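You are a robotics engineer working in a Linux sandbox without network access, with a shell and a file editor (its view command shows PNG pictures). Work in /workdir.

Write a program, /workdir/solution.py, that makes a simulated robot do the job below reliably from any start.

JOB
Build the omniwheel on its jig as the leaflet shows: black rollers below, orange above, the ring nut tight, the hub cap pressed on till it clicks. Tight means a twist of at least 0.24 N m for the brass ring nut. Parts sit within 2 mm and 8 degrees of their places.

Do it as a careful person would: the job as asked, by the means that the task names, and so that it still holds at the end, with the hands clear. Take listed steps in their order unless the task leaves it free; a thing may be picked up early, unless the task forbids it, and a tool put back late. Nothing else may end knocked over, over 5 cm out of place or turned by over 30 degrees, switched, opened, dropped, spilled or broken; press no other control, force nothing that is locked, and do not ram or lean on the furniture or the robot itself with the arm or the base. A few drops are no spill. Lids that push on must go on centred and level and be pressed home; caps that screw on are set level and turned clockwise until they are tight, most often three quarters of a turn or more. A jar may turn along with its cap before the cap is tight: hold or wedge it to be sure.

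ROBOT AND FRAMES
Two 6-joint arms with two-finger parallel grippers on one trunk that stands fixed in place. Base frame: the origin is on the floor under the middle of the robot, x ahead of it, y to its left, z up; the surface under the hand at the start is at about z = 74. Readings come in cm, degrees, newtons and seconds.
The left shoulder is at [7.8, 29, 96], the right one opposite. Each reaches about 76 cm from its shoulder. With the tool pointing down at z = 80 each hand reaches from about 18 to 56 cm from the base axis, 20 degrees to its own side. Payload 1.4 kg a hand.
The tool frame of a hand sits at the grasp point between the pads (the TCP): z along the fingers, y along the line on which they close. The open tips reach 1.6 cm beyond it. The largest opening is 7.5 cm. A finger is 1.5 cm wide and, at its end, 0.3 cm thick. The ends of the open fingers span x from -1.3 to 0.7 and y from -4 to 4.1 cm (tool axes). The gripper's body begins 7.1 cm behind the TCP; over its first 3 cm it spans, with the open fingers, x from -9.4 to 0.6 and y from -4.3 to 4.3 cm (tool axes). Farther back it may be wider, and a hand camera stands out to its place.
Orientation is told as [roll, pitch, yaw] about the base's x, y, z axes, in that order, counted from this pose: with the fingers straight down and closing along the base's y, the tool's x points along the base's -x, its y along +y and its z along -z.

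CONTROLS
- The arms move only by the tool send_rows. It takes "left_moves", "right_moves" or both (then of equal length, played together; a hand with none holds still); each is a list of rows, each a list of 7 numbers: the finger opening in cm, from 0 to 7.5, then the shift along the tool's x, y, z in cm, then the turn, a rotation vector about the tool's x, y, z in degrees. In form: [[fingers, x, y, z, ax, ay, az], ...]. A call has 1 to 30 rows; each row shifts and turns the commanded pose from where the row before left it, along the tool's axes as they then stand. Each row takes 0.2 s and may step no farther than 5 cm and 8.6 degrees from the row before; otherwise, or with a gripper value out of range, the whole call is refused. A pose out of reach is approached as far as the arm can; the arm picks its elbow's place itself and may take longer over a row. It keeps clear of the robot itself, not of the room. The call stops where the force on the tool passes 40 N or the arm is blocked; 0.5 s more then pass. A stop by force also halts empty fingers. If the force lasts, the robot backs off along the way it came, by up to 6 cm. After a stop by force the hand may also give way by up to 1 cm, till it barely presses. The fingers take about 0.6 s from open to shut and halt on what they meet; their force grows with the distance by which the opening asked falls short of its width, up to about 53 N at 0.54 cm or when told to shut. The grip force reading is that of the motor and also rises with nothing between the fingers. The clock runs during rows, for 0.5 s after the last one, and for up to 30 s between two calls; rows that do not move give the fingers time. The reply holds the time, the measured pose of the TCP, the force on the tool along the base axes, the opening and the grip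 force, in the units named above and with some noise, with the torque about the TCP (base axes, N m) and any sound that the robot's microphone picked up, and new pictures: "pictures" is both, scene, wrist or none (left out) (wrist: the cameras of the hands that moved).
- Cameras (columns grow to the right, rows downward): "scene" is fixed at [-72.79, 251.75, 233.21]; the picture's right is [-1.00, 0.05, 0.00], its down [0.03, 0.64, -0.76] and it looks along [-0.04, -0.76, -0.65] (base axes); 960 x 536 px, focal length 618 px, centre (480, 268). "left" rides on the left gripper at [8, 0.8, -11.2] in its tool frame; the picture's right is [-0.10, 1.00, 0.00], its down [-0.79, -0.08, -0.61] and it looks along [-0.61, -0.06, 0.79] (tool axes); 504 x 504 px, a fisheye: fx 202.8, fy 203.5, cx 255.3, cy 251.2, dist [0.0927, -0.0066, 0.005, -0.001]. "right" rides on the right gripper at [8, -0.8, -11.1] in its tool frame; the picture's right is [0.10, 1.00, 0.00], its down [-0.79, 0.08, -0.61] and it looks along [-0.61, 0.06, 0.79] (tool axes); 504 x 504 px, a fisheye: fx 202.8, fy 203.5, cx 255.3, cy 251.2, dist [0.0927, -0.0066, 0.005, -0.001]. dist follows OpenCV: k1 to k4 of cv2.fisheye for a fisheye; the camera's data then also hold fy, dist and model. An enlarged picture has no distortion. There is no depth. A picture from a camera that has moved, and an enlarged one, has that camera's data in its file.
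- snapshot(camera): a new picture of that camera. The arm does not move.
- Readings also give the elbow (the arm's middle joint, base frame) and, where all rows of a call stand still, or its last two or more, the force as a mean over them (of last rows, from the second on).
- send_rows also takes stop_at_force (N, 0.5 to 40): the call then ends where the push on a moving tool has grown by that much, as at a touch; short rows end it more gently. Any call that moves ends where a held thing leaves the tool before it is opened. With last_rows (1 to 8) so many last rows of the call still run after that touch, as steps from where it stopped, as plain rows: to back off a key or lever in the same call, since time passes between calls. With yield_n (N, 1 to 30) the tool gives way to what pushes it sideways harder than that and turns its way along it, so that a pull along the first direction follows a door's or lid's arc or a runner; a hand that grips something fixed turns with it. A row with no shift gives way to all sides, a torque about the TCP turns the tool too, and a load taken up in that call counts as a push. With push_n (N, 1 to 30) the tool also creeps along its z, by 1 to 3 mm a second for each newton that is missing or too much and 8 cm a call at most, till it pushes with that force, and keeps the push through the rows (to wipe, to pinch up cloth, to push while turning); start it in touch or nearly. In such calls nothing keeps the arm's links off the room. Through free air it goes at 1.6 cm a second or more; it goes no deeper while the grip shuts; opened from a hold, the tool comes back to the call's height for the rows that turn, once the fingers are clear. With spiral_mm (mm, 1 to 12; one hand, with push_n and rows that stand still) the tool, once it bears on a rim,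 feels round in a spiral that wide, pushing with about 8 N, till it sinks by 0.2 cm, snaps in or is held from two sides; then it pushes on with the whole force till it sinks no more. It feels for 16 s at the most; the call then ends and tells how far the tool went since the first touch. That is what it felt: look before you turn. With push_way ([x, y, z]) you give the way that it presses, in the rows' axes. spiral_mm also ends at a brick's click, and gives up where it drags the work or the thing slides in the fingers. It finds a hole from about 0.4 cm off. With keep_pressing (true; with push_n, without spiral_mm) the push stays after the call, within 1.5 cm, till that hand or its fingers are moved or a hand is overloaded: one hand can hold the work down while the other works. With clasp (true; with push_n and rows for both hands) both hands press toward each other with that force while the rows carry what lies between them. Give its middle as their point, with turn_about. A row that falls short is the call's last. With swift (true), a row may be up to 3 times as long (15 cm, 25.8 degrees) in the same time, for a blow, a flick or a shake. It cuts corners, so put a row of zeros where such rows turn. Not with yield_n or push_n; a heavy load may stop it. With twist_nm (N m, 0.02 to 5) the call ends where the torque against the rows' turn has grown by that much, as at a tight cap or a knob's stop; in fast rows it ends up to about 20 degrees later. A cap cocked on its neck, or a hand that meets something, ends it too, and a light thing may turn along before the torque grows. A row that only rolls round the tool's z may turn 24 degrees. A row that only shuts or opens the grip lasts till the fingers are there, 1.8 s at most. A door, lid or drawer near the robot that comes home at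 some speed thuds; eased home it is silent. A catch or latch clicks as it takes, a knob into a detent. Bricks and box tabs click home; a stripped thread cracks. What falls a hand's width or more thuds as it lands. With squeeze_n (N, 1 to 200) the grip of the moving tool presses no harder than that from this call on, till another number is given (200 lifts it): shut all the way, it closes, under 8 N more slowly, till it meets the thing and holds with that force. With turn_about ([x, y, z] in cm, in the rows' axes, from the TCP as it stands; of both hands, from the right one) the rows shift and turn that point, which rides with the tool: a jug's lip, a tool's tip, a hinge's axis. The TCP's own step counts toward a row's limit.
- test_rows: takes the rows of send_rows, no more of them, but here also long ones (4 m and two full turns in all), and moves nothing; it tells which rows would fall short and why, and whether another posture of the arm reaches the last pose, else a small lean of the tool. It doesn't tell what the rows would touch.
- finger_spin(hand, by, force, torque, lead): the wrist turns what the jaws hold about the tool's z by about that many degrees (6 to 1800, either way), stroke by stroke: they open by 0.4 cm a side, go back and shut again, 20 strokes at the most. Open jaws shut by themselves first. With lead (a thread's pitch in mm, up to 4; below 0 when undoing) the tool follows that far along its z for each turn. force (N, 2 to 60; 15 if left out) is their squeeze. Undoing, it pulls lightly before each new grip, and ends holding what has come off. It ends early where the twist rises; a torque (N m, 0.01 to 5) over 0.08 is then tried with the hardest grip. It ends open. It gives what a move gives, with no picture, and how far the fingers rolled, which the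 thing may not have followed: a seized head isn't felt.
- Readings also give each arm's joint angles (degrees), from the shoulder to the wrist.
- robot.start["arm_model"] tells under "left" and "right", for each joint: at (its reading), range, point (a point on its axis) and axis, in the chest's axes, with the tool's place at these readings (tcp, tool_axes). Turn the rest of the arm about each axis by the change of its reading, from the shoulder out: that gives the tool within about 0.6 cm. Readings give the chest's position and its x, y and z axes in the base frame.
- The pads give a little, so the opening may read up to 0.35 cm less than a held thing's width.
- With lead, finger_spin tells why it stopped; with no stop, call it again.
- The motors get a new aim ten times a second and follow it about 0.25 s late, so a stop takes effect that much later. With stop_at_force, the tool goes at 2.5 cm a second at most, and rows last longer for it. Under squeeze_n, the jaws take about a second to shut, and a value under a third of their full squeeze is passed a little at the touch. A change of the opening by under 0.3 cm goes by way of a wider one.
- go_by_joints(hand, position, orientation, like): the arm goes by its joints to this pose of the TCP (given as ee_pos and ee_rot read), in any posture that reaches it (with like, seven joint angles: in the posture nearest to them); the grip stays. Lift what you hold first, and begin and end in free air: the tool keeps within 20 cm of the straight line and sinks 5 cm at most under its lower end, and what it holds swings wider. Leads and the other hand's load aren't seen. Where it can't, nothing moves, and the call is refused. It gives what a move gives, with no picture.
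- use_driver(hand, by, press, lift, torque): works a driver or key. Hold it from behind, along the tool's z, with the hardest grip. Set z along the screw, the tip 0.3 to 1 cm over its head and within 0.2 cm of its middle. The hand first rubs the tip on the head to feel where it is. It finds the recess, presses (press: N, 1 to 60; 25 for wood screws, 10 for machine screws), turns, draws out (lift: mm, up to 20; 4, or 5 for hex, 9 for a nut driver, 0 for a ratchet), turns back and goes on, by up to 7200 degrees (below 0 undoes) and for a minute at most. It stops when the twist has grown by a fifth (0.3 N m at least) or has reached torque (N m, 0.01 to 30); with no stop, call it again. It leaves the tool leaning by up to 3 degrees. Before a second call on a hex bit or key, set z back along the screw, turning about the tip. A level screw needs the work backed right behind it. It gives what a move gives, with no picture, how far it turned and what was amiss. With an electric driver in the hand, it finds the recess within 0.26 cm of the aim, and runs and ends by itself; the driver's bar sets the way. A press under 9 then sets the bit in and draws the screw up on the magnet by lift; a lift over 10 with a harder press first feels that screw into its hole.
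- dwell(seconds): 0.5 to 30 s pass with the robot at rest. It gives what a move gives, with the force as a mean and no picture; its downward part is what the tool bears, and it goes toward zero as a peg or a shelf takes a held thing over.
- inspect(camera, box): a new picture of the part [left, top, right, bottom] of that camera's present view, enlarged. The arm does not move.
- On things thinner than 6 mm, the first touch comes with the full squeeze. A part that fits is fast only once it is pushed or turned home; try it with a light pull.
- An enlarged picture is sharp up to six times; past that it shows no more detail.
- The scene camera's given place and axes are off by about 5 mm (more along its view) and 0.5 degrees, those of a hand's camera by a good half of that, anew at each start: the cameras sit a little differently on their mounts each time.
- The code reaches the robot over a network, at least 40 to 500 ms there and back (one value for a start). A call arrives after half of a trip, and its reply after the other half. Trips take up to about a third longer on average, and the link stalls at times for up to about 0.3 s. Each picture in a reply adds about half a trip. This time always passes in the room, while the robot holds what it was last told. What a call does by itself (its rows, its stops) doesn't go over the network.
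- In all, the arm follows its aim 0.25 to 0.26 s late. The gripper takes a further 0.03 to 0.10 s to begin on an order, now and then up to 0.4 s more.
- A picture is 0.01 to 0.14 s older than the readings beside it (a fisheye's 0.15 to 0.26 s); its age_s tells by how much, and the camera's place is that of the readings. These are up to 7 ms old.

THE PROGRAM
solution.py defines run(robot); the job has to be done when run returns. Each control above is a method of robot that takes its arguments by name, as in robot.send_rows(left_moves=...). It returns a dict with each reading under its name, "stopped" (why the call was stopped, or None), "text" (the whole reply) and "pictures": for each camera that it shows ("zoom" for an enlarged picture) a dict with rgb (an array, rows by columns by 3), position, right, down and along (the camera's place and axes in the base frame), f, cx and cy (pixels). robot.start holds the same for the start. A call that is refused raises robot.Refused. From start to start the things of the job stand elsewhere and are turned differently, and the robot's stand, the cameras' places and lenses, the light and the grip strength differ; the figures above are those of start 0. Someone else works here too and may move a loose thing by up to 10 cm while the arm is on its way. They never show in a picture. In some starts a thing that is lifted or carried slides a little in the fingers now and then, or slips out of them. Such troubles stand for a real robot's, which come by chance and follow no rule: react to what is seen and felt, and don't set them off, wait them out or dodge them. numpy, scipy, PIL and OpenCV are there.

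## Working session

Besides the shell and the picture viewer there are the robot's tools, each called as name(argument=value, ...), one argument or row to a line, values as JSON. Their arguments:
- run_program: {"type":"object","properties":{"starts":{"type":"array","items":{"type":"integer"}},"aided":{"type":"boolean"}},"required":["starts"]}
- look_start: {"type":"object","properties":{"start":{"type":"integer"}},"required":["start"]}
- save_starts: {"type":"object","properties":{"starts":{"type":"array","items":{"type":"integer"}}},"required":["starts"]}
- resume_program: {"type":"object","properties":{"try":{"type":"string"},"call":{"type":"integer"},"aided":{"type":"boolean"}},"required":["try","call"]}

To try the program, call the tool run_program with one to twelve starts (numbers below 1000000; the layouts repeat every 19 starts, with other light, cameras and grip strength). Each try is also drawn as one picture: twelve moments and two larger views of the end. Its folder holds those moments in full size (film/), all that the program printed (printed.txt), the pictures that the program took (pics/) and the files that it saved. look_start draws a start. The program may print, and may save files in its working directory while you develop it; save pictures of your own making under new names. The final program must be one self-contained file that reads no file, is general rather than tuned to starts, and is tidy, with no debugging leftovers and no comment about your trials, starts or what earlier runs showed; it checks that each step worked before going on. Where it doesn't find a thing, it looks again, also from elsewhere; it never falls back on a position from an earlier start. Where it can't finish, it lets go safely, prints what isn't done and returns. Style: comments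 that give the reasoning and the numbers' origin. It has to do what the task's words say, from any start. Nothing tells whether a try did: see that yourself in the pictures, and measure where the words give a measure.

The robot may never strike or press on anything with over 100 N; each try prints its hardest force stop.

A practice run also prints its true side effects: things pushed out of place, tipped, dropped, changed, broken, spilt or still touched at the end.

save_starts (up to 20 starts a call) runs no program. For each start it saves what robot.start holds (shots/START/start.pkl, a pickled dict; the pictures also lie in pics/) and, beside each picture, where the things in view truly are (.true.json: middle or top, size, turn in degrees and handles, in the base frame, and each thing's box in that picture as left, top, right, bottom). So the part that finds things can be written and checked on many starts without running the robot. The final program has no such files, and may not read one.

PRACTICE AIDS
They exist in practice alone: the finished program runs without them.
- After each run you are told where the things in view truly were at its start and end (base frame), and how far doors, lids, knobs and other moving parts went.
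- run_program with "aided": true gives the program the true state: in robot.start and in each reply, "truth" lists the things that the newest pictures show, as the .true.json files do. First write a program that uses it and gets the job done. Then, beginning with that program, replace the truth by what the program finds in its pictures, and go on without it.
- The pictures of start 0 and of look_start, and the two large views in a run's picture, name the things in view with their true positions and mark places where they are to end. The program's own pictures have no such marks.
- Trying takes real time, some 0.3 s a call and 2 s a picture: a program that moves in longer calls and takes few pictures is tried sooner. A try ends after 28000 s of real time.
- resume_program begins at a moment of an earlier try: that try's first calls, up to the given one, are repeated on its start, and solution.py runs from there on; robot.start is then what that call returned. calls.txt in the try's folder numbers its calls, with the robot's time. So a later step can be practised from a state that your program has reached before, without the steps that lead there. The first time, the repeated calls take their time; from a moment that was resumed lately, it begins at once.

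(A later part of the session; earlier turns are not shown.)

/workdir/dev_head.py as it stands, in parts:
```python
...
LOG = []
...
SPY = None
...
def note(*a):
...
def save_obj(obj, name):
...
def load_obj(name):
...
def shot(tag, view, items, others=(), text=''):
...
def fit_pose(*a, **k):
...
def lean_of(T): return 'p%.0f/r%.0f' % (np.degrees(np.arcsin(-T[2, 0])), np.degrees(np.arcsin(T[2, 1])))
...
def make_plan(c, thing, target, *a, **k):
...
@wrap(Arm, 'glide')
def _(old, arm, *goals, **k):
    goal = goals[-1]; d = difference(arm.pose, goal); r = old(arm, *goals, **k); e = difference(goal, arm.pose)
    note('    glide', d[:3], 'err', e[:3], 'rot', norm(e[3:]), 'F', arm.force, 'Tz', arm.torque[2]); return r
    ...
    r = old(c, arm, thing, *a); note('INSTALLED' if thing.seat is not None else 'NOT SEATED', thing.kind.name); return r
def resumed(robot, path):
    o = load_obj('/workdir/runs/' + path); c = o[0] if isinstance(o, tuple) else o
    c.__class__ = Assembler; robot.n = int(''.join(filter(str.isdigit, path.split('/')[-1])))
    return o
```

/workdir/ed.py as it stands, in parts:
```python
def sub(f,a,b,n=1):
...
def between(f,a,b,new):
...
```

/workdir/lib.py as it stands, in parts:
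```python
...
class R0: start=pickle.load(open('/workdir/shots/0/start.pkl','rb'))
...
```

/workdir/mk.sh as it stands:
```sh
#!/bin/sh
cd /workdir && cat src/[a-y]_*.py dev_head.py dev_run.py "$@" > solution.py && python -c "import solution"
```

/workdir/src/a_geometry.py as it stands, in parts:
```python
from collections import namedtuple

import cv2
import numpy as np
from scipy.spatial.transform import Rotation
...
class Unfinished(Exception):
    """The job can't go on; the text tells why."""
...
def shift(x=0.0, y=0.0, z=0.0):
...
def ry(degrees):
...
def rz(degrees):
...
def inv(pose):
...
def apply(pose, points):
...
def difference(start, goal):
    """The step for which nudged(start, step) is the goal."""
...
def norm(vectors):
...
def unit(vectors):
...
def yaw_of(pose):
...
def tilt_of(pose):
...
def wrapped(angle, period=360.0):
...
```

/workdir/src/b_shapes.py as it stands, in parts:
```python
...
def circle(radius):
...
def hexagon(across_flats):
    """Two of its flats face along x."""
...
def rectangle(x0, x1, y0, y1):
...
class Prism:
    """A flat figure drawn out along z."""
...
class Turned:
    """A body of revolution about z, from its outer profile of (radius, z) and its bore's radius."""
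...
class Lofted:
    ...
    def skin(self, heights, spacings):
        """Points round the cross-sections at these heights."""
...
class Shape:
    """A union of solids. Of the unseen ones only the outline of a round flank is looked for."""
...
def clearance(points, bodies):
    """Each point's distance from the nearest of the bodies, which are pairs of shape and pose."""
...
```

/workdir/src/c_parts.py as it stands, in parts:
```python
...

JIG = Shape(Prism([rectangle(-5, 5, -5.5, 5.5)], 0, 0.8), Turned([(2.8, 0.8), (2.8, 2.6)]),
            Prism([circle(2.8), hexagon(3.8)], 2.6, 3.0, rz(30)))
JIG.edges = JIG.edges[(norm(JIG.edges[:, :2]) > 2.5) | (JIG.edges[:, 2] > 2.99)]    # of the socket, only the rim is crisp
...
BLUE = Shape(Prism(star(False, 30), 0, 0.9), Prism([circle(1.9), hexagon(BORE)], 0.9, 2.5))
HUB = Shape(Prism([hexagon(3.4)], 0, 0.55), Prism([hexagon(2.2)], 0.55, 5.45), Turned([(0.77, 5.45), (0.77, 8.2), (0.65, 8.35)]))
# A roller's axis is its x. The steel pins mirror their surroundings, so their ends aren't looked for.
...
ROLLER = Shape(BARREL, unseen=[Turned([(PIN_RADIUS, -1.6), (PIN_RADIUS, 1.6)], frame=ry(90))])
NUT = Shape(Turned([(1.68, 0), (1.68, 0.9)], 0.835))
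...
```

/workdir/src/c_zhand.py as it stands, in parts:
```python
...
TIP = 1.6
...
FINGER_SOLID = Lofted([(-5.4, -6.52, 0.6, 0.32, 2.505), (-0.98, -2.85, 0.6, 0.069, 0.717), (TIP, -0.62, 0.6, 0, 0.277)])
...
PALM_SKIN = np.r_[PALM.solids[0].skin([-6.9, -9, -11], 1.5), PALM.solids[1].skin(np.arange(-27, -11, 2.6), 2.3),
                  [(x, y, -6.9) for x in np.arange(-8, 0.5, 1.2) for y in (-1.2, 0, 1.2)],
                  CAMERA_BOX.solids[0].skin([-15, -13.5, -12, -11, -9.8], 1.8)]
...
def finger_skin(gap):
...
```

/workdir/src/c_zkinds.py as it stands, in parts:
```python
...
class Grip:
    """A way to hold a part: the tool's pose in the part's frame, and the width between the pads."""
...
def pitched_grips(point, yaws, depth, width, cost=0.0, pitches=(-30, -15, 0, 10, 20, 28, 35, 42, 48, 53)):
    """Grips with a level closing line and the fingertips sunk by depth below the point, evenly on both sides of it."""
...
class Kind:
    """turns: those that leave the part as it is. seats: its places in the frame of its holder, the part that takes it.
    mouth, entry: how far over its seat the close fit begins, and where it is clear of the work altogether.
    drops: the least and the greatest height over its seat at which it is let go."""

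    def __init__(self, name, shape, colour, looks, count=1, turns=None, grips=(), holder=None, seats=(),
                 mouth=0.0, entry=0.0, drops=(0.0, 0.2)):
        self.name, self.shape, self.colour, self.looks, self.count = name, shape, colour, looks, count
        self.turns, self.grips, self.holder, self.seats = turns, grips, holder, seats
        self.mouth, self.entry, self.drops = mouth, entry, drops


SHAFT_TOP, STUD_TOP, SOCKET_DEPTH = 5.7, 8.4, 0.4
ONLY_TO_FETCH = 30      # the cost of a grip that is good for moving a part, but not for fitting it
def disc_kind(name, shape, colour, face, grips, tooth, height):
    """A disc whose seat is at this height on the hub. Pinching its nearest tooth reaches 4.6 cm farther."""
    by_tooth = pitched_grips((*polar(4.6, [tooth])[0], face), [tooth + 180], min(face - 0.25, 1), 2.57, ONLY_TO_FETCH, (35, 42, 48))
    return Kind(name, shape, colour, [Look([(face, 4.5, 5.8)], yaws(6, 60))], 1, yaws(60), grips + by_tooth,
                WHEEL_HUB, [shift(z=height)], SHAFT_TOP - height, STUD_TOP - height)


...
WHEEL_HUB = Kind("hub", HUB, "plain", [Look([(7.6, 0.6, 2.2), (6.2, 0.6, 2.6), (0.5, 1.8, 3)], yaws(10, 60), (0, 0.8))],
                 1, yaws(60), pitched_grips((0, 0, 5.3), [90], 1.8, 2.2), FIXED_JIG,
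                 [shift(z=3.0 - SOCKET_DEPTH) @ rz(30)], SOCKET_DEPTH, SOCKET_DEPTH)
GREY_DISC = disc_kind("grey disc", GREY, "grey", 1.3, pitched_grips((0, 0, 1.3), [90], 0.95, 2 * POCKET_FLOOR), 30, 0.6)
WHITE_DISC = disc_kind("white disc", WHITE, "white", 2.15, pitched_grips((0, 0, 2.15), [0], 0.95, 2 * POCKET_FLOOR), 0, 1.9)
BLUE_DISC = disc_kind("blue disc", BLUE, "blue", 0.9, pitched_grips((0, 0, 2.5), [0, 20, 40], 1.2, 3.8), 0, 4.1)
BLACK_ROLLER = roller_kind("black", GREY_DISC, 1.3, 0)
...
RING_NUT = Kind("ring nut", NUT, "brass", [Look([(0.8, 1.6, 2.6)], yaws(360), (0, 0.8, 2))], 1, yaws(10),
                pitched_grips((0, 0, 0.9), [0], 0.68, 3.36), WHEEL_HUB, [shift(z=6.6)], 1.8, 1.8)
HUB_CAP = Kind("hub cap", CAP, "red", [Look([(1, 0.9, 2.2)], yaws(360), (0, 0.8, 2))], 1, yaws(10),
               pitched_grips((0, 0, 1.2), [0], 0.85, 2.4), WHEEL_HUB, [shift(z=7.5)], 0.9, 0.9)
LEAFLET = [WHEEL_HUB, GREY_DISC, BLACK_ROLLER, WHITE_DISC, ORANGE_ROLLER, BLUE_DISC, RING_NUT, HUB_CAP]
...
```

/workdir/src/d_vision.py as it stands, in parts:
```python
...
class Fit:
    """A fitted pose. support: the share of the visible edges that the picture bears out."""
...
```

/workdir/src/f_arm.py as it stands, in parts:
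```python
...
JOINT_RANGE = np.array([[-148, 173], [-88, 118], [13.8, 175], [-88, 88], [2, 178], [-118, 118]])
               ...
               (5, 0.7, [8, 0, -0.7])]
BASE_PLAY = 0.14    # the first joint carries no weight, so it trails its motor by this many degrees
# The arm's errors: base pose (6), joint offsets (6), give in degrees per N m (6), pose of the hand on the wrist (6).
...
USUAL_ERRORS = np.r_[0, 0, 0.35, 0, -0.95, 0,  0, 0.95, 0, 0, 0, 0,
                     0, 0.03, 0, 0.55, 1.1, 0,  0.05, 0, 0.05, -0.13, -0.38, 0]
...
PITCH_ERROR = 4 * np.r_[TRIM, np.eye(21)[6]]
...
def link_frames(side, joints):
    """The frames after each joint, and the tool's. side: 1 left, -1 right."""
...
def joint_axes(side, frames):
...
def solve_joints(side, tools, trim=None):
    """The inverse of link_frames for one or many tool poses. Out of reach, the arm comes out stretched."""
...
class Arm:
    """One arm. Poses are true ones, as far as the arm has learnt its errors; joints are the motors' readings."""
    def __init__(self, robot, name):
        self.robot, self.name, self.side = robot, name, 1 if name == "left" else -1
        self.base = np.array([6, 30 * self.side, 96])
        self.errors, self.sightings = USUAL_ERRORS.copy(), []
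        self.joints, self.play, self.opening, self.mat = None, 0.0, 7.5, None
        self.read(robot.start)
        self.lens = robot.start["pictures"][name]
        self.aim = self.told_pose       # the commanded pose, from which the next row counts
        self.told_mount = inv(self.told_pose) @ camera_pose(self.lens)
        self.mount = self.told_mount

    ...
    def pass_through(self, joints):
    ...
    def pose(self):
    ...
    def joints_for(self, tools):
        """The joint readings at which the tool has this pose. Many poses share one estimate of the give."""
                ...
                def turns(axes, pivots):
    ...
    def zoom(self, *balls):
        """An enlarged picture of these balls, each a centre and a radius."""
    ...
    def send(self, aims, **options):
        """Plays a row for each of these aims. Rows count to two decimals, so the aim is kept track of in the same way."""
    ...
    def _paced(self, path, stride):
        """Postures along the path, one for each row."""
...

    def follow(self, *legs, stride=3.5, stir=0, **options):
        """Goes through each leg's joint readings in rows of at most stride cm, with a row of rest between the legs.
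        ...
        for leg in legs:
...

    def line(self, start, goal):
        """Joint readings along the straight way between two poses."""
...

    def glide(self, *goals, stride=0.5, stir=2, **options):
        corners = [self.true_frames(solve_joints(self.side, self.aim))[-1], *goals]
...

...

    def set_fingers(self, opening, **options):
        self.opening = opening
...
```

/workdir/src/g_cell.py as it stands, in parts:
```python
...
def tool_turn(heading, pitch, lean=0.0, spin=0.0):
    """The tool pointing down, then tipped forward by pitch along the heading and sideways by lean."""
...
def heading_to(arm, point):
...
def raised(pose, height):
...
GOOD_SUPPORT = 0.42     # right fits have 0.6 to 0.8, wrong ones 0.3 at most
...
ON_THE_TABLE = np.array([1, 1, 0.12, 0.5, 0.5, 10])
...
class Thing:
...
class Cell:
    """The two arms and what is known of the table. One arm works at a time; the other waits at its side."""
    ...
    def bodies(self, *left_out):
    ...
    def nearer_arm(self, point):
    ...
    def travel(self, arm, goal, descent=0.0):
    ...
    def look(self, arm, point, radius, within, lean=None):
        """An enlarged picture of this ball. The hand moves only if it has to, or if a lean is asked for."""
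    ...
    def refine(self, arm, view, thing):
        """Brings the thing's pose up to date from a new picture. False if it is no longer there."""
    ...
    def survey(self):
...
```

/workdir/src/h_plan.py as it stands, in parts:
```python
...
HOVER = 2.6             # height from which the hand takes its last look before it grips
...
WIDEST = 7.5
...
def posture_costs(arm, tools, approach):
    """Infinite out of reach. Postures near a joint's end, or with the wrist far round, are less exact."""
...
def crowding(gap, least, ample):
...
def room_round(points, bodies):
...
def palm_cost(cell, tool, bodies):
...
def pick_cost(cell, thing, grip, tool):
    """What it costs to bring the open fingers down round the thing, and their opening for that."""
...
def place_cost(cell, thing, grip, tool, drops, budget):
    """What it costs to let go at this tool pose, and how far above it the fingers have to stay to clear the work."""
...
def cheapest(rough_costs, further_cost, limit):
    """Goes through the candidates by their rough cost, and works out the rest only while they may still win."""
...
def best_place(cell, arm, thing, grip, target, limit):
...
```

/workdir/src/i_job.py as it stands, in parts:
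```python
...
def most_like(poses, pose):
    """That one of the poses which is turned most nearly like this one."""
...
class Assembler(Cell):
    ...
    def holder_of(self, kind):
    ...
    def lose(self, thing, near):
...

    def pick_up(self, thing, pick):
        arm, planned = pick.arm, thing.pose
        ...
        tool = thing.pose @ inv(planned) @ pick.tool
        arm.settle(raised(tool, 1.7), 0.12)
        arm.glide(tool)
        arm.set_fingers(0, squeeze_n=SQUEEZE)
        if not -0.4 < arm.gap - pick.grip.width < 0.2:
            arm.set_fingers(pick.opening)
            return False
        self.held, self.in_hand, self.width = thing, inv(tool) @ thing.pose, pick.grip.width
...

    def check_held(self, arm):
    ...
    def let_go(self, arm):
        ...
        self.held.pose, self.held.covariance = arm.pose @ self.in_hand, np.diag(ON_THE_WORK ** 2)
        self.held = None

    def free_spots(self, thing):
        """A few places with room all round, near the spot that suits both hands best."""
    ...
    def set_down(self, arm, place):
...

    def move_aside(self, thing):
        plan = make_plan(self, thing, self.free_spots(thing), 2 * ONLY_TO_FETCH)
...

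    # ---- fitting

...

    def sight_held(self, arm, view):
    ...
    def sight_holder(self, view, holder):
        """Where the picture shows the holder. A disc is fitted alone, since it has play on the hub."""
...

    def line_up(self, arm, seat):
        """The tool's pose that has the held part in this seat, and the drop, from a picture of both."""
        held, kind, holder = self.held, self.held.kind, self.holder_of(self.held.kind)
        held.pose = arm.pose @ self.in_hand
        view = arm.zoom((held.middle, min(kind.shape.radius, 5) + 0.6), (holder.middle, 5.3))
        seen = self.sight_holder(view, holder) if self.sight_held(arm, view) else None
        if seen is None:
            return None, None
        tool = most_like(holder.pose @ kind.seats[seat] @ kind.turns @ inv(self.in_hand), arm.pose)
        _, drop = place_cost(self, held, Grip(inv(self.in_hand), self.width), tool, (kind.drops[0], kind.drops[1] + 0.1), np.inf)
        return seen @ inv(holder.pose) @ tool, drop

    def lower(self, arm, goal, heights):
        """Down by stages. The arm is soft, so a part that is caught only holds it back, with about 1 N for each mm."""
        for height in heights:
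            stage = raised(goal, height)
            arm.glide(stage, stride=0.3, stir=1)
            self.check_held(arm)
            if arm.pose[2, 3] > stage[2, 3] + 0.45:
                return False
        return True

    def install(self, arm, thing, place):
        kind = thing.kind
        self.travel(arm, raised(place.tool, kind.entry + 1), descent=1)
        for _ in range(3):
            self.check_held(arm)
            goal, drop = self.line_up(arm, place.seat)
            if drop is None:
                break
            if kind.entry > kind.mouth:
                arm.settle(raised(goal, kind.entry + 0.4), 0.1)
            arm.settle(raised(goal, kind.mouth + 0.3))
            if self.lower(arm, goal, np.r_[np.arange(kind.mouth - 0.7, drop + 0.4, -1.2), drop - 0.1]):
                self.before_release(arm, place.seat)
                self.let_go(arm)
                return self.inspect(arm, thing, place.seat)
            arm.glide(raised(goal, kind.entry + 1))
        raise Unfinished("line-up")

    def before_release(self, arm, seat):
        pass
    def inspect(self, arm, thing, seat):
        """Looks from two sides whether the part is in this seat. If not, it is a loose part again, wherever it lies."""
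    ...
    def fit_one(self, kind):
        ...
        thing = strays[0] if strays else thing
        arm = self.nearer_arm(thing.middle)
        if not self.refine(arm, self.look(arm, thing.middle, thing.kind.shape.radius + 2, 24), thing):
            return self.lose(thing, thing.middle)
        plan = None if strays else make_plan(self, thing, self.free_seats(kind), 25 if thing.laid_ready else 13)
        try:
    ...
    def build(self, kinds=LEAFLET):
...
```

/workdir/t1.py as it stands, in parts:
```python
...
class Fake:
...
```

```bash
cd /workdir; cat > e.py <<'EOF'
from ed import *
sub('c_parts.py','''JIG = Shape(Prism([rectangle(-5, 5, -5.5, 5.5)], 0, 0.8), Turned([(2.8, 0.8), (2.8, 2.6)]),
            Prism([circle(2.8), hexagon(3.8)], 2.6, 3.0, rz(30)))''','''JIG = Shape(Prism([rectangle(-5, 5, -5.5, 5.5)], 0, 0.8), Turned([(2.8, 0.8), (2.8, 2.4)]),
            Prism([circle(2.8), hexagon(3.8)], 2.4, 3.0, rz(30)))''')
sub('c_parts.py','''HUB = Shape(Prism([hexagon(3.4)], 0, 0.55), Prism([hexagon(2.2)], 0.55, 5.45), Turned([(0.77, 5.45), (0.77, 8.2), (0.65, 8.35)]))''',
'''HUB = Shape(Prism([hexagon(3.4)], 0.12, 0.72), Prism([hexagon(2.2)], 0.72, 5.6), Turned([(0.77, 5.6), (0.77, 8.28), (0.65, 8.42)]))''')
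sub('c_zkinds.py','5.7, 8.4, 0.4','5.85, 8.4, 0.6')
sub('c_zkinds.py','pitched_grips((0, 0, 5.3), [90], 1.8, 2.2)','pitched_grips((0, 0, 5.5), [90], 1.8, 2.2)')
sub('c_zkinds.py',', 30, 0.6)',', 30, 0.8)'); sub('c_zkinds.py',', 0, 1.9)',', 0, 2.1)'); sub('c_zkinds.py',', 0, 4.1)',', 0, 4.3)')
sub('c_zkinds.py','[shift(z=6.6)], 1.8, 1.8)','[shift(z=6.9)], 1.5, 1.5, weight=0.4)'); sub('c_zkinds.py','[shift(z=7.5)], 0.9, 0.9)','[shift(z=7.8)], 0.6, 0.6)')
sub('c_zkinds.py','drops=(0.0, 0.2)):','drops=(0.0, 0.2), weight=0.1):')
sub('c_zkinds.py','self.mouth, self.entry, self.drops = mouth, entry, drops','self.mouth, self.entry, self.drops, self.weight = mouth, entry, drops, weight')
sub('c_zkinds.py','at which it is let go."""','at which it is let go. weight: in N."""')
sub('c_zkinds.py','STUD_TOP - height)','STUD_TOP - height, weight=0.6)')
sub('c_zkinds.py','SOCKET_DEPTH, SOCKET_DEPTH)','SOCKET_DEPTH, SOCKET_DEPTH, weight=0.8)')
sub('f_arm.py','BASE_PLAY = 0.14 ','''SOFTNESS = np.degrees(1 / np.array([80, 80, 80, 10, 10, 10]))    # degrees per N m, from the torque readings
FRICTION_LAG = np.array([0.17, 0.4, 0.17, 0.18, 0.2, 0.2])        # degrees by which a joint stops short of its aim
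BASE_PLAY = 0.14 ''')
sub('f_arm.py','''self.joints, self.play, self.opening, self.mat = None, 0.0, 7.5, None''','''self.joints, self.play, self.opening, self.burden, self.mat = None, 0.0, 7.5, 0.0, None''')
between('f_arm.py','    def follow(','    def line(','''    def strain(self, joints, lift):
        """How far beyond these joints the aim has to lie for the tool to push up by so many newtons."""
        frames = link_frames(self.side, joints)
        levers = np.cross(joint_axes(self.side, frames), apply(frames[-1], [0, 0, 1]) - frames[:6, :3, 3])[:, 2] / 100
        return (SOFTNESS + self.errors[12:18]) * levers * lift

    def follow(self, *legs, stride=3.5, press=0.0, lead=0.0, **options):
        """Goes through each leg's joint readings in rows of at most stride cm, with a row of rest between the legs.
        press: the downward force. lead: how far the aim runs ahead of the joints, till the last row."""
        postures = [solve_joints(self.side, self.aim)]
        for leg in legs:
            leg = [joints + lead + self.strain(joints, self.burden - press) for joints in leg]
            postures += list(self._paced(np.r_[postures[-1:], np.clip(leg, *JOINT_RANGE.T)], stride))
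        if np.any(lead):
            postures.append(postures[-1] - lead)
        for joints in postures:
            if abs(joints[0] - postures[-1][0]) > 4 * BASE_PLAY:
                self.pass_through(joints)
        return self.send([link_frames(self.side, joints)[-1] for joints in postures[2:]], **options)

''')
between('f_arm.py','    def glide(','    def set_fingers(','''    def glide(self, goal, stride=0.6, **options):
        """A short straight move, with the aim ahead of each joint by as much as friction holds it back."""
        path = np.array(self.line(self.pose, goal))
        # The first motor has to cross its play to move the arm; once the arm is there, it rests in the middle of it.
        path[:, 0] += 0.8 * np.clip(3 * (path[-1, 0] - self.joints[0] - self.play), -BASE_PLAY, BASE_PLAY)
        return self.follow(path, stride=stride, lead=FRICTION_LAG * np.tanh((path[-1] - self.joints) / 0.22), **options)

    def settle(self, goal, tolerance=0.07):
        """Brings the tool to a pose in free air. Each move scatters by about 1 mm, so it may take a few."""
        for _ in range(7):
            self.glide(goal)
            miss = difference(goal, self.pose)
            if norm(miss[:2]) < tolerance and abs(miss[2]) < 1.5 * tolerance and norm(miss[3:]) < 0.8:
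                return

''')
between('i_job.py','    def line_up(','    def before_release(','''    def line_up(self, arm, seat):
        """From a picture of the held part and its holder: the tool's pose that has the part in this seat,
        and how far over that the fingers must let go. None if the picture doesn't show them."""
        held, kind, holder = self.held, self.held.kind, self.holder_of(self.held.kind)
        self.check_held(arm)
        held.pose = arm.pose @ self.in_hand
        view = arm.zoom((held.middle, min(kind.shape.radius, 5) + 0.6), (holder.middle, 5.3))
        seen = self.sight_holder(view, holder) if self.sight_held(arm, view) else None
        if seen is None:
            return None, None
        tool = most_like(holder.pose @ kind.seats[seat] @ kind.turns @ inv(self.in_hand), arm.pose)
        _, drop = place_cost(self, held, Grip(inv(self.in_hand), self.width), tool, (kind.drops[0], kind.mouth), np.inf)
        return seen @ inv(holder.pose) @ tool, kind.mouth if drop is None else drop

    def lower(self, arm, goal, heights):
        """Down by stages. The arm is soft, so a part that is caught only holds it back, with about 3 N for each cm."""
        for height in heights:
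            stage = raised(goal, height)
            arm.glide(stage, stride=0.3)
            self.check_held(arm)
            if arm.pose[2, 3] > stage[2, 3] + 0.35:
                return False
        return True

    def insert(self, arm, seat):
        """Steers the held part over its seat by sight and lowers it; where it catches, lifts it and tries again."""
        kind, over_mouth = self.held.kind, False
        for _ in range(16):
            goal, drop = self.line_up(arm, seat)
            if goal is None:
                raise Unfinished("line-up")
            off = difference(goal, arm.pose)
            if off[2] > kind.entry > kind.mouth:
                arm.settle(raised(goal, kind.entry + 0.4), 0.12)
            if not over_mouth or norm(off[:2]) > 0.07:
                arm.settle(raised(goal, kind.mouth + 0.3))
            if over_mouth and norm(off[:2]) < 0.16:
                if kind is RING_NUT or kind is HUB_CAP:
                    self.lower(arm, goal, np.arange(kind.mouth - 0.3, 0, -0.3))
                    return True
                if self.lower(arm, goal, np.r_[np.arange(kind.mouth - 0.8, drop + 0.4, -1.2), drop]):
                    return True
                arm.settle(raised(goal, kind.mouth + 0.35), 0.1)
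            over_mouth = True
        return False

    def install(self, arm, thing, place):
        self.travel(arm, raised(place.tool, thing.kind.entry + 1), descent=1)
        if not self.insert(arm, place.seat):
            raise Unfinished("insert")
        self.before_release(arm, place.seat)
        if thing.kind is RING_NUT:
            self.screw_on(arm)
        elif thing.kind is HUB_CAP:
            self.press_on(arm)
        self.let_go(arm)
        self.inspect(arm, thing, place.seat)

    def arc(self, arm, axis, tool, start, end):
        """Joint readings for the tool turned about an upright axis from one angle to the other."""
        angles = np.linspace(start, end, int(abs(end - start) / 4) + 2)
        return [arm.joints_for(shift(*axis) @ rz(angle) @ shift(*-axis) @ tool) for angle in angles]

    def screw_on(self, arm):
        nut = self.held
        axis, tool = (arm.pose @ self.in_hand)[:3, 3], arm.pose
        angles = np.arange(-90, 91, 5)
        fine = posture_costs(arm, np.array([shift(*axis) @ rz(a) @ shift(*-axis) @ tool for a in angles]), 0.5) < 1.5
        first, last, at = angles[fine].max(), angles[fine].min(), 0
        note('RANGE', first, last)
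        for stroke in range(40):
            reply = arm.follow(self.arc(arm, axis, tool, at, last), press=1.5, twist_nm=0.2)
            note('STROKE', stroke, arm.force, arm.torque, (arm.pose @ self.in_hand)[:3, 3] - axis, arm.gap)
            if reply["stopped"]:
                break
            arm.follow([arm.joints])
            arm.set_fingers(self.width + 1.2)
            arm.follow(self.arc(arm, axis, tool, last, first))
            at = first
            hub = self.holder_of(RING_NUT)
            nut.pose = shift(*axis)
            view = arm.zoom((nut.middle, 4))
            fit = fit_pose(view, NUT, nut.pose, [0.1, 0.1, 0.3, 3, 3, 1], self.bodies(), 0.3)
            note('NUT', fit.support, fit.pose[:3, 3] - hub.pose[:3, 3], tilt_of(fit.pose)); shot('nut', view, [(NUT, fit.pose)])
            if fit.support > GOOD_SUPPORT:
                tool, axis = shift(*(fit.pose[:3, 3] - axis)) @ tool, fit.pose[:3, 3]
            arm.settle(shift(*axis) @ rz(first) @ shift(*-axis) @ tool, 0.12)
            arm.set_fingers(0, squeeze_n=12)
        save_obj((self, arm, axis, tool), 'nut%03d.pkl' % SPY.n)

    def press_on(self, arm):
        joints = arm.joints
        save_obj((self, arm), 'cap%03d.pkl' % SPY.n)
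        for force in range(4, 37, 4):
            reply = arm.follow([joints], press=force, stride=1)
            note('PRESS', force, arm.force, arm.joints - joints, difference(link_frames(arm.side, joints)[-1], arm.told_pose), reply['text'][-100:] if 'click' in reply['text'] else '')
            if "click" in reply["text"] or reply["stopped"]:
                break
        arm.follow([joints], stride=1)

''')
sub('i_job.py','''        arm.settle(raised(tool, 1.7), 0.12)
        arm.glide(tool)
''','''        arm.settle(raised(tool, 1.7), 0.15)
        arm.settle(tool, 0.1)
''')
sub('i_job.py','''pick.grip.width
        return True''','''pick.grip.width
        arm.burden = thing.kind.weight
        return True''')
sub('i_job.py','''        self.held = None

    def free_spots''','''        self.held, arm.burden = None, 0.0

    def free_spots''')
sub('i_job.py','''            self.held = None
            self.working.opening = WIDEST''','''            self.held, self.working.burden, self.working.opening = None, 0.0, WIDEST''')
sub('./dev_head.py','''def _(old, arm, *goals, **k):
    goal = goals[-1]; d = difference(arm.pose, goal); r = old(arm, *goals, **k); e = difference(goal, arm.pose)''','''def _(old, arm, goal, **k):
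    d = difference(arm.pose, goal); q0 = arm.joints; r = old(arm, goal, **k); e = difference(goal, arm.pose)
    LOG.append(('glide', SPY.n if SPY else 0, arm.side, q0, arm.joints_for(goal), arm.joints, arm.burden, d, e, k))''')
EOF
python e.py; cat > t4.py <<'EOF'
from lib import *
c,thing,target=load_obj(sorted(glob.glob('runs/022_start7/plan*.pkl'))[-1])
arm=c.arms[0]; print(thing.pose[:3,3],arm.trim,yaw_of(thing.pose))
for g in thing.kind.grips:
    tools=thing.pose@thing.kind.turns@g.tool; r=posture_costs(arm,tools,HOVER)
    for i in np.where(r<99)[0]: print(g.width,lean_of(tools[i]),r[i],pick_cost(c,thing,g,tools[i]),palm_cost(c,tools[i],c.bodies()),best_place(c,arm,thing,g,target,99)[0])
print([(t.kind.name,t.middle) for t in c.things if norm(t.middle-thing.middle)<22])
EOF
python t4.py
```

```text
[74.35 28.8  74.24] [-0.74  0.    0.59] 46.686427951726195
2.57 p48/r0 0.32389366859181246 (inf, None) inf 2.206267063035951
[('white disc', array([60.91, 16.92, 75.24])), ('grey disc', array([74.34, 28.8 , 74.89])), ('black roller', array([60.99, 27.57, 75.01])), ('black roller', array([55.51, 26.16, 75.  ]))]
```

```bash
cd /workdir; cat > t4.py <<'EOF'
from lib import *
c=Assembler(R0); c.clutter[:]=0; arm=c.arms[0]
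def end_grips(z,depth,width,yaws,pitches): return [Grip(ry(-90)@g.tool,g.width) for g in pitched_grips((0,0,z),yaws,depth,width,pitches=pitches)]
sets={'now':BLACK_ROLLER.grips,
 'steep':pitched_grips((0,0,0),[0],0.55,2.0,pitches=(40,48,53,58,63,68)),
 'barrel end':end_grips(1.075,0.8,2.0,[0],(-45,-37,-30,-22,-15,-8,0)),
 'pin':end_grips(1.6,0.4,.36,[-100,0,100],(-40,-30,-20,-10,0,20,40,55,70))}
for d4 in (-5,0,5):
  arm.errors=USUAL_ERRORS+d4*PITCH_ERROR/4
  for name,G in sets.items():
    res=[]
    for ang in (0,15,30,45,60,75,90):
        lo,hi,info=60,80,None
        for _ in range(6):
            D=(lo+hi)/2; t=Thing(BLACK_ROLLER,Fit(shift(6+D,30,75)@rz(ang),0)); c.things=[t]; ok=None
            for n,g in enumerate(G):
                tools=t.pose@t.kind.turns@g.tool
                cost,i,o=cheapest(posture_costs(arm,tools,HOVER),lambda i,_:pick_cost(c,t,g,tools[i]),99)
                if i is not None: ok=(n,lean_of(tools[i])); break
            if ok: lo,info=D,ok
            else: hi=D
        res.append('%.1f %s'%(lo,info and '%d:%s'%info))
    print(d4,name,res)
EOF
python t4.py; grep -h 'learn' runs/022*/notes.txt | awk '$5==5||$5==6{print $4,$NF}' | tr '\n' ' '
```

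```text
-5 now ['65.0 8:p48/r0', '65.9 8:p45/r-18', '66.2 8:p45/r-18', '65.0 8:p45/r-18', '63.1 10:p48/r0', '64.7 10:p48/r0', '65.0 10:p48/r0']
-5 steep ['65.0 1:p48/r0', '65.9 1:p45/r-18', '66.2 1:p45/r-18', '65.0 1:p45/r-18', '62.8 1:p45/r-18', '60.0 None', '60.0 None']
-5 barrel end ['60.0 None', '60.0 None', '60.0 None', '60.0 None', '60.0 None', '60.0 None', '60.0 None']
-5 pin ['60.0 None', '60.0 None', '60.0 None', '60.0 None', '63.1 21:p-33/r20', '60.0 None', '60.0 None']
0 now ['68.4 8:p48/r0', '69.7 8:p45/r-18', '69.7 8:p45/r-18', '68.8 8:p45/r-18', '66.6 10:p48/r0', '68.1 10:p48/r0', '68.8 10:p48/r0']
0 steep ['68.4 1:p48/r0', '69.7 1:p45/r-18', '69.7 1:p45/r-18', '68.8 1:p45/r-18', '66.2 1:p45/r-18', '62.8 0:p38/r-18', '60.0 None']
0 barrel end ['60.0 None', '60.0 None', '60.0 None', '60.0 None', '60.0 None', '60.0 None', '60.0 None']
0 pin ['60.0 None', '60.0 None', '60.0 None', '60.0 None', '66.9 21:p-33/r20', '62.8 24:p-19/r20', '60.0 None']
5 now ['68.8 8:p48/r0', '70.0 8:p45/r-18', '70.0 8:p45/r-18', '69.1 8:p45/r-18', '66.9 10:p48/r0', '68.4 10:p48/r0', '68.8 10:p48/r0']
5 steep ['68.8 1:p48/r0', '70.0 1:p45/r-18', '70.0 1:p45/r-18', '69.1 1:p45/r-18', '66.6 1:p45/r-18', '62.8 0:p38/r-18', '60.0 None']
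5 barrel end ['60.0 None', '60.0 None', '60.0 None', '60.0 None', '60.0 None', '60.0 None', '60.0 None']
5 pin ['60.0 None', '60.0 None', '60.0 None', '60.0 None', '67.2 21:p-33/r20', '63.1 24:p-19/r20', '60.0 None']
right -1.97 left 1.88 right 3.3 right 3.22 left -2.02 right -2.01 left -1.06 right 2.17 
```

```bash
cd /workdir; cat > e.py <<'EOF'
from ed import *
sub('a_geometry.py','from collections import namedtuple\n','from collections import namedtuple\nfrom copy import copy\nfrom itertools import product\n')
open('src/h_plan.py','a').write('''

def in_the_way(cell, thing, target):
    """The loose part that keeps the hand from this thing, if there is one."""
    loose = [other for other in cell.things if other.kind.grips and other.seat is None and other is not thing]
    bare = copy(cell)
    bare.things = [other for other in cell.things if other not in loose]
    plan = make_plan(bare, thing, target, 2 * ONLY_TO_FETCH)
    if plan and loose:
        points = apply(plan[0].tool, np.r_[PALM_SKIN, finger_skin(plan[0].opening)])
        nearest = min(loose, key=lambda other: clearance(points, [other.body]).min())
        if clearance(points, [nearest.body]).min() < 0.5:
            return nearest
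    return None


def reach_over(cell, thing):
    """The arm and the tool's pose that lay the shut fingers on top of the thing, and how far beyond its middle they get.
    With the hand on its side the camera is clear of the table, so the fingers can lie almost flat."""
    tips = FINGER_SOLID.skin(np.arange(-2, TIP + 0.01, 0.2), 0.2)
    tips = np.r_[tips, tips * [1, -1, 1]]
    for beyond in (2.0, 1.5, 1.1, 0.8, 0.5, 0.2):
        choices = []
        for arm, pitch, spin in product(cell.arms, range(45, 76, 3), (-90, 90)):
            heading = heading_to(arm, thing.middle)
            tool = shift(*thing.middle) @ rz(heading) @ shift(beyond) @ tool_turn(0, pitch, spin=spin) @ shift(z=-TIP)
            heights = np.arange(3, 0, -0.05)
            clear = clearance(apply(tool, tips) + np.outer(heights, [0, 0, 1])[:, None], [thing.body]).min(1) > 0
            tool = raised(tool, heights[np.argmin(clear)])
            cost = posture_costs(arm, tool[None], 1.5)[0] + palm_cost(cell, tool, cell.bodies())
            cost += crowding(room_round(apply(tool, finger_skin(0)), cell.bodies(thing)), 0.2, 0.8)
            choices.append((np.inf if clear.all() else cost, arm, tool))
        cost, arm, tool = min(choices, key=lambda choice: choice[0])
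        if cost < 15:
            return arm, tool, beyond
    return None
''')
between('i_job.py','    def move_aside(','    # ---- fitting','''    def draw_near(self, thing):
        """Presses lightly on a part that is beyond the grip's reach and draws it toward the shoulder."""
        reach = reach_over(self, thing)
        if reach is None:
            return False
        (arm, tool, beyond), planned = reach, thing.middle
        arm.opening = 0
        self.travel(arm, raised(tool, 1.2), descent=1)
        self.refine(arm, arm.zoom((thing.middle, thing.kind.shape.radius + 1.5)), thing)
        if norm(thing.middle - planned) > 1:
            return True
        tool, inward = shift(*(thing.middle - planned)) @ tool, unit((arm.base - planned) * [1, 1, 0])
        stroke = 4 * inward
        if thing.kind.shape is ROLLER:
            # Across its axis it rolls, at half the finger's speed; the stroke ends before the tip is over its crest.
            axis = thing.pose[:3, 0]
            stroke = 1.8 * beyond * inward + (4 - 1.8 * beyond) * (axis @ inward) * axis
        arm.settle(raised(tool, 0.4), 0.15)
        arm.glide(tool, press=2)
        arm.glide(shift(*stroke) @ tool, stride=0.4, press=2)
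        arm.glide(raised(arm.pose, 1.5))
        thing.pose, thing.covariance = shift(*stroke / 2) @ thing.pose, np.diag(ON_THE_TABLE ** 2)
        return True

    def move_aside(self, thing, depth=0):
        """Lays the thing on a free spot, or takes a step toward that. False if nothing can be done."""
        spots = self.free_spots(thing)
        plan = make_plan(self, thing, spots, 2 * ONLY_TO_FETCH)
        if plan:
            if self.pick_up(thing, plan[0]):
                self.set_down(self.working, plan[1])
            return True
        blocker = in_the_way(self, thing, spots) if depth < 2 else None
        if blocker and (not self.confirm(blocker) or self.move_aside(blocker, depth + 1)):
            return True
        return norm((thing.middle - self.nearer_arm(thing.middle).base)[:2]) > 58 and self.draw_near(thing)

''')
sub('i_job.py','''    def pick_up(''','''    def confirm(self, thing):
        arm = self.nearer_arm(thing.middle)
        there = self.refine(arm, self.look(arm, thing.middle, thing.kind.shape.radius + 2, 24), thing)
        if not there:
            self.lose(thing, thing.middle)
        return there

    def pick_up(''')
sub('i_job.py','''        arm = self.nearer_arm(thing.middle)
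        if not self.refine(arm, self.look(arm, thing.middle, thing.kind.shape.radius + 2, 24), thing):
            return self.lose(thing, thing.middle)
''','''        if not self.confirm(thing):
            return
''')
sub('./dev_head.py','def resumed(','''_reach_over = reach_over
def reach_over(c, thing):
    r = _reach_over(c, thing); note('REACH', thing.kind.name, thing.middle, 'axis', wrapped(yaw_of(thing.pose) - heading_to(c.nearer_arm(thing.middle), thing.middle), 180), r and (r[0].name, 180 - tilt_of(r[1]), r[2])); return r
def resumed(''')
EOF
python e.py; cat > x7.py <<'EOF'
def main(robot):
    c = Assembler(robot); c.survey()
    far = lambda t: norm((t.middle - c.nearer_arm(t.middle).base)[:2])
    for t in sorted(c.things, key=far)[-3:]:
        for k in range(3):
            if far(t) > (66.5 if k == 0 else 64) and t.kind.shape is ROLLER and t in c.things and c.confirm(t): c.draw_near(t); c.confirm(t)
    c.build(LEAFLET)
EOF
./mk.sh x7.py; cat t1.py
```

```text
from lib import *
# dry run of the motion with a fake robot
class Fake:
    start=R0.start; Refused=Exception
    def __init__(s): s.T={n:link_frames(sd,np.delete(s.start[n+'_joint angles'],2))[-1] for n,sd in (('left',1),('right',-1))}; s.rows=0
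    def send_rows(s,**k):
        r=dict(s.start); r['stopped']=None
        for n,sd in (('left',1),('right',-1)):
            for row in k.get(n+'_moves',[]):
                assert norm(np.array(row[1:4]))<=5 and norm(np.array(row[4:]))<=8.6,row
                s.T[n]=s.T[n]@nudged(np.eye(4),np.array(row[1:])); s.rows+=1
            r[n+'_joint angles']=np.insert(solve_joints(sd,s.T[n]),2,0); r[n+'_ee_pos']=s.T[n][:3,3]
        return r
if __name__=='__main__':
    f=Fake(); c=Cell(f)
    for arm in c.arms:
        goals=[shift(21, 22 * arm.side, 88) @ tool_turn(0, -22)]+[with_camera_at(arm, (x, arm.side * y, z), tool_turn(arm.side * h, p)) for x,y,z,p,h in SURVEY]+[c.viewpoint(arm,np.array(p,float),22,l) for p,l in (((50,0,75),-25),((50,0,75),25),((80,30*arm.side,75),0),((30,15*arm.side,75),0))]
        for g in goals:
            t=time.time(); n=f.rows; c.travel(arm,g); print(arm.name,f.rows-n,round(time.time()-t,2),g[:3,3],difference(arm.pose,g),arm.joints)
```

```bash
cd /workdir; cat > t4.py <<'EOF'
from t1 import *
import lib
f=Fake(); c=Assembler(f); c.clutter[:]=0; arm=c.arms[0]
for d4 in (-5,0):
  for a in c.arms: a.errors=USUAL_ERRORS+d4*PITCH_ERROR/4
  for D in (66,70,72,74.6):
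    t=Thing(BLACK_ROLLER,Fit(shift(6+D,30,75)@rz(50),0)); c.things=[t]; t0=time.time(); r=reach_over(c,t); print(time.time()-t0, r and r[0].joints_for(r[1]))
Arm.zoom=lambda *a:None; Cell.refine=lambda *a:True
c.draw_near(t)
EOF
python t4.py
```

```text
 REACH black roller [72. 30. 75.] axis 50.0 ('left', np.float64(65.99999999999999), 2.0)
0.3761122226715088 [  4.92  76.79  67.54 -26.32  94.89 -87.91]
 REACH black roller [76. 30. 75.] axis 50.0 ('left', np.float64(72.0), 2.0)
0.37535595893859863 [ -4.64  90.85  42.68 -21.86  85.19  88.5 ]
 REACH black roller [78. 30. 75.] axis 50.0 None
1.9840924739837646 None
 REACH black roller [80.6 30.  75. ] axis 50.0 None
2.0313727855682373 None
 REACH black roller [72. 30. 75.] axis 50.0 ('left', np.float64(45.0), 2.0)
0.36684083938598633 [  4.74  72.38  55.85   5.91  93.73 -86.58]
 REACH black roller [76. 30. 75.] axis 50.0 ('left', np.float64(65.99999999999999), 2.0)
0.367443323135376 [  4.73  80.18  57.87 -25.09  94.71 -87.99]
 REACH black roller [78. 30. 75.] axis 50.0 ('left', np.float64(65.99999999999999), 2.0)
0.36821794509887695 [  4.56  86.29  44.33 -17.67  94.56 -88.06]
 REACH black roller [80.6 30.  75. ] axis 50.0 ('left', np.float64(68.99999999999999), 1.1)
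1.0671186447143555 [ -4.46  94.51  29.39 -14.25  85.44  88.34]
 REACH black roller [80.6 30.  75. ] axis 50.0 ('left', np.float64(68.99999999999999), 1.1)
     glide [ 0.02  0.17 -0.76] err [-0.03 -0.03 -0.04] rot 0.03 F [ 0.  -0.2  0.3] Tz -0.03
     glide [ 0.03  0.03 -0.36] err [-1.12 -0.04 -3.07] rot 4.65 F [ 0.  -0.2  0.3] Tz -0.03
     glide [-1.69 -0.96  3.07] err [-1.16  0.04 -2.91] rot 4.58 F [ 0.  -0.2  0.3] Tz -0.03
     glide [0.  0.  1.5] err [-0.02 -0.   -0.04] rot 0.01 F [ 0.  -0.2  0.3] Tz -0.03
```

run_program(
  starts=[1,8,0,13],
  aided=true,
)

```text
start 1: the program ran to its end; ended at 1356 s after 957 calls; force stops 0; side effects: none; picture: runs/026_start1/film.png
truly, at the start (base frame, cm): wheel hub middle [68.7, -32.5, 78.2], turned 33.0 degrees; grey lower disc middle [60.9, 26.9, 74.6], turned -89.0 degrees; white middle disc middle [62.2, 0.1, 75.1], turned -145.0 degrees; blue top disc middle [61.8, -18.6, 75.3], turned -88.0 degrees; black barrel roller middle [47.5, -1.0, 75.8], turned -17.0 degrees; black barrel roller middle [37.8, 10.0, 75.0], turned -14.0 degrees; black barrel roller middle [25.8, 18.0, 75.0], turned -79.0 degrees; black barrel roller middle [31.4, 7.0, 75.0], turned 13.0 degrees; black barrel roller middle [36.3, 15.1, 75.0], turned 135.0 degrees; orange barrel roller middle [34.4, -40.8, 75.0], turned -42.0 degrees; orange barrel roller middle [58.1, -29.2, 75.0], turned -43.0 degrees; orange barrel roller middle [65.7, -44.2, 75.0], turned 81.0 degrees; orange barrel roller middle [33.0, -10.7, 75.0], turned -72.0 degrees; orange barrel roller middle [46.6, -13.9, 75.0], turned -176.0 degrees; orange barrel roller middle [70.4, -20.6, 75.0], turned -102.0 degrees; brass ring nut middle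 [55.2, -35.0, 74.4], turned 160.0 degrees
truly, at the end (base frame, cm): grey lower disc middle [48.0, -5.0, 77.7], turned -151.0 degrees; white middle disc middle [48.0, -5.0, 79.5], turned -151.0 degrees; blue top disc middle [48.0, -5.0, 81.8], turned -91.0 degrees; black barrel roller middle [51.4, -7.1, 78.2], turned -121.0 degrees; black barrel roller middle [47.9, -9.0, 78.2], turned -1.0 degrees; black barrel roller middle [44.5, -7.0, 78.2], turned -61.0 degrees; black barrel roller middle [51.5, -3.1, 78.2], turned 118.0 degrees; orange barrel roller middle [45.9, -8.5, 80.4], turned -31.0 degrees; orange barrel roller middle [49.8, -8.5, 80.4], turned 29.0 degrees; orange barrel roller middle [51.9, -5.1, 80.4], turned 89.0 degrees; orange barrel roller middle [44.0, -5.0, 80.4], turned -91.0 degrees; orange barrel roller middle [46.0, -1.5, 80.4], turned -151.0 degrees; orange barrel roller middle [50.0, -1.6, 80.4], turned -32.0 degrees; brass ring nut middle [48.0, -5.0, 83.5], turned -172.0 degrees; red hub cap middle [48.0, -5.0, 84.9], turned -95.0 degrees; leaflet middle [81.7, 5.2, 87.3], turned -90.0 degrees

start 8: the program ran to its end; ended at 1158 s after 827 calls; force stops 0; side effects: omni nut is still touched; picture: runs/026_start8/film.png
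truly, at the start (base frame, cm): wheel hub middle [57.1, 8.7, 78.2], turned -46.0 degrees; grey lower disc middle [67.4, 36.3, 74.6], turned 2.0 degrees; white middle disc middle [67.5, 13.3, 75.1], turned -102.0 degrees; blue top disc middle [64.2, -2.4, 75.3], turned 145.0 degrees; black barrel roller middle [38.2, 17.9, 75.0], turned -59.0 degrees; black barrel roller middle [41.7, 37.7, 75.0], turned -11.0 degrees; black barrel roller middle [53.8, -4.6, 75.0], turned -29.0 degrees; black barrel roller middle [47.2, 9.6, 75.8], turned 82.0 degrees; black barrel roller middle [31.5, 28.8, 75.0], turned 53.0 degrees; black barrel roller middle [37.8, 3.6, 75.0], turned 95.0 degrees; orange barrel roller middle [43.5, -3.3, 75.0], turned -131.0 degrees; orange barrel roller middle [57.7, -36.9, 75.0], turned -95.0 degrees; orange barrel roller middle [35.3, -5.9, 75.0], turned 18.0 degrees; orange barrel roller middle [33.6, -18.3, 75.0], turned 158.0 degrees; orange barrel roller middle [30.3, 7.5, 75.0], turned 39.0 degrees; orange barrel roller middle [34.8, -24.1, 75.0], turned -83.0 degrees
truly, at the end (base frame, cm): wheel hub middle [47.2, 5.6, 81.2], turned -77.0 degrees; grey lower disc middle [47.2, 5.6, 78.4], turned -76.0 degrees; white middle disc middle [47.2, 5.6, 80.1], turned -76.0 degrees; blue top disc middle [47.2, 5.6, 82.5], turned 164.0 degrees; black barrel roller middle [46.3, 9.5, 78.7], turned 14.0 degrees; black barrel roller middle [50.1, 8.4, 78.8], turned -47.0 degrees; black barrel roller middle [51.0, 4.5, 78.8], turned 73.0 degrees; black barrel roller middle [44.3, 2.9, 78.8], turned 133.0 degrees; black barrel roller middle [48.2, 1.8, 78.8], turned 14.0 degrees; black barrel roller middle [43.4, 6.8, 78.7], turned 74.0 degrees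; orange barrel roller middle [50.0, 2.8, 81.0], turned -136.0 degrees; orange barrel roller middle [51.1, 6.6, 81.0], turned -76.0 degrees; orange barrel roller middle [46.1, 1.8, 81.0], turned -16.0 degrees; orange barrel roller middle [48.3, 9.5, 81.0], turned 164.0 degrees; orange barrel roller middle [43.3, 4.7, 80.9], turned -76.0 degrees; orange barrel roller middle [44.5, 8.6, 80.9], turned 44.0 degrees
nd.name); return r
  File "solution.py", line 1662, in install
    if not self.insert(arm, place.seat):
           ~~~~~~~~~~~^^^^^^^^^^^^^^^^^
  File "solution.py", line 1644, in insert
    raise Unfinished("line-up")
<run_path>.Unfinished: line-up

start 0: the program ran to its end; ended at 1203 s after 802 calls; force stops 0; side effects: omni upper is still touched; picture: runs/026_start0/film.png
truly, at the start (base frame, cm): wheel hub middle [60.4, 8.2, 78.2], turned -154.0 degrees; grey lower disc middle [74.6, 32.0, 74.6], turned -1.0 degrees; white middle disc middle [60.3, 24.7, 75.1], turned 103.0 degrees; blue top disc middle [60.0, -1.3, 75.3], turned -87.0 degrees; black barrel roller middle [35.8, 6.2, 75.0], turned 169.0 degrees; black barrel roller middle [59.1, 36.0, 75.0], turned -117.0 degrees; black barrel roller middle [52.9, 11.5, 75.8], turned -1.0 degrees; black barrel roller middle [58.8, 15.4, 75.0], turned 119.0 degrees; black barrel roller middle [57.5, 41.9, 75.0], turned -35.0 degrees; orange barrel roller middle [70.1, -1.9, 75.0], turned -172.0 degrees; orange barrel roller middle [51.3, -28.9, 75.0], turned 74.0 degrees; orange barrel roller middle [57.0, -17.2, 75.0], turned -19.0 degrees; orange barrel roller middle [33.8, -14.8, 75.0], turned -138.0 degrees; orange barrel roller middle [59.0, -27.6, 75.0], turned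 57.0 degrees; orange barrel roller middle [38.8, 10.9, 75.0], turned -120.0 degrees; brass ring nut middle [50.1, -19.3, 74.4], turned -64.0 degrees
truly, at the end (base frame, cm): wheel hub middle [48.0, 10.0, 80.6], turned -151.0 degrees; grey lower disc middle [48.0, 10.0, 77.7], turned -31.0 degrees; white middle disc middle [48.0, 10.0, 79.5], turned 89.0 degrees; blue top disc middle [48.0, 9.9, 83.8], turned -94.0 degrees; black barrel roller middle [48.1, 14.0, 78.2], turned 179.0 degrees; black barrel roller middle [51.5, 11.9, 78.2], turned 119.0 degrees; black barrel roller middle [44.5, 8.0, 78.2], turned -61.0 degrees; black barrel roller middle [51.4, 7.9, 78.2], turned -121.0 degrees; black barrel roller middle [44.6, 12.0, 78.2], turned 58.0 degrees; black barrel roller middle [47.9, 6.0, 78.2], turned -1.0 degrees; orange barrel roller middle [52.0, 9.9, 80.4], turned 89.0 degrees; orange barrel roller middle [45.9, 6.6, 80.4], turned -31.0 degrees; orange barrel roller middle [46.2, 13.5, 80.4], turned 29.0 degrees; orange barrel roller middle [50.0, 6.5, 80.4], turned -151.0 degrees; orange barrel roller middle [50.2, 13.4, 80.4], turned 149.0 degrees; orange barrel roller middle [44.1, 10.0, 80.4], turned -91.0 degrees
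on.py", line 1904, in _
    r = old(c, arm, thing, *a); note('INSTALLED' if thing.seat is not None else 'NOT SEATED', thing.kind.name); return r
  File "solution.py", line 1663, in install
    raise Unfinished("insert")
<run_path>.Unfinished: insert

start 13: the program ran to its end; ended at 754 s after 454 calls; force stops 0; side effects: omni black is still touched; picture: runs/026_start13/film.png
truly, at the start (base frame, cm): wheel hub middle [36.8, 13.4, 78.2], turned -46.0 degrees; grey lower disc middle [61.7, 38.0, 74.6], turned -160.0 degrees; white middle disc middle [59.5, 16.0, 75.1], turned 5.0 degrees; blue top disc middle [60.4, -3.3, 75.3], turned -81.0 degrees; black barrel roller middle [30.1, 15.2, 75.0], turned 131.0 degrees; black barrel roller middle [40.0, 22.3, 75.0], turned 101.0 degrees; black barrel roller middle [44.4, 19.6, 75.0], turned -86.0 degrees; black barrel roller middle [38.6, 27.7, 75.0], turned 27.0 degrees; black barrel roller middle [39.1, -2.0, 75.0], turned 83.0 degrees; black barrel roller middle [80.6, 30.2, 75.0], turned 126.0 degrees; orange barrel roller middle [69.3, 7.4, 75.0], turned -131.0 degrees; orange barrel roller middle [41.4, 5.9, 75.0], turned -80.0 degrees; orange barrel roller middle [70.7, -0.7, 75.0], turned 117.0 degrees; orange barrel roller middle [47.9, -14.1, 76.0], turned -44.0 degrees; orange barrel roller middle [39.3, -19.8, 75.0], turned -78.0 degrees; orange barrel roller middle [38.2, -7.6, 75.0], turned -67.0 degrees
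truly, at the end (base frame, cm): wheel hub middle [48.0, 10.0, 80.6], turned -28.0 degrees; grey lower disc middle [48.0, 10.0, 77.7], turned -147.0 degrees; white middle disc middle [59.5, 16.0, 75.1], turned 5.0 degrees; blue top disc middle [60.0, -3.4, 75.3], turned -78.0 degrees; black barrel roller middle [44.6, 7.9, 78.2], turned 123.0 degrees; black barrel roller middle [47.8, 14.0, 78.2], turned -177.0 degrees; black barrel roller middle [48.2, 6.0, 78.2], turned 3.0 degrees; black barrel roller middle [44.5, 11.8, 78.2], turned 63.0 degrees; black barrel roller middle [51.6, 8.2, 78.2], turned 62.0 degrees; black barrel roller middle [51.5, 12.0, 79.9], turned 123.0 degrees; orange barrel roller middle [66.2, 9.0, 75.0], turned -113.0 degrees; orange barrel roller middle [41.4, 5.9, 75.0], turned -80.0 degrees; orange barrel roller middle [65.3, -0.3, 75.0], turned 84.0 degrees; orange barrel roller middle [47.9, -14.1, 76.0], turned -44.0 degrees; orange barrel roller middle [39.3, -19.8, 75.0], turned -78.0 degrees; orange barrel roller middle [38.2, -7.6, 75.0], turned -67.0 degrees
nd.name); return r
  File "solution.py", line 1662, in install
    if not self.insert(arm, place.seat):
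           ~~~~~~~~~~~^^^^^^^^^^^^^^^^^
  File "solution.py", line 1644, in insert
    raise Unfinished("line-up")
<run_path>.Unfinished: line-up
```

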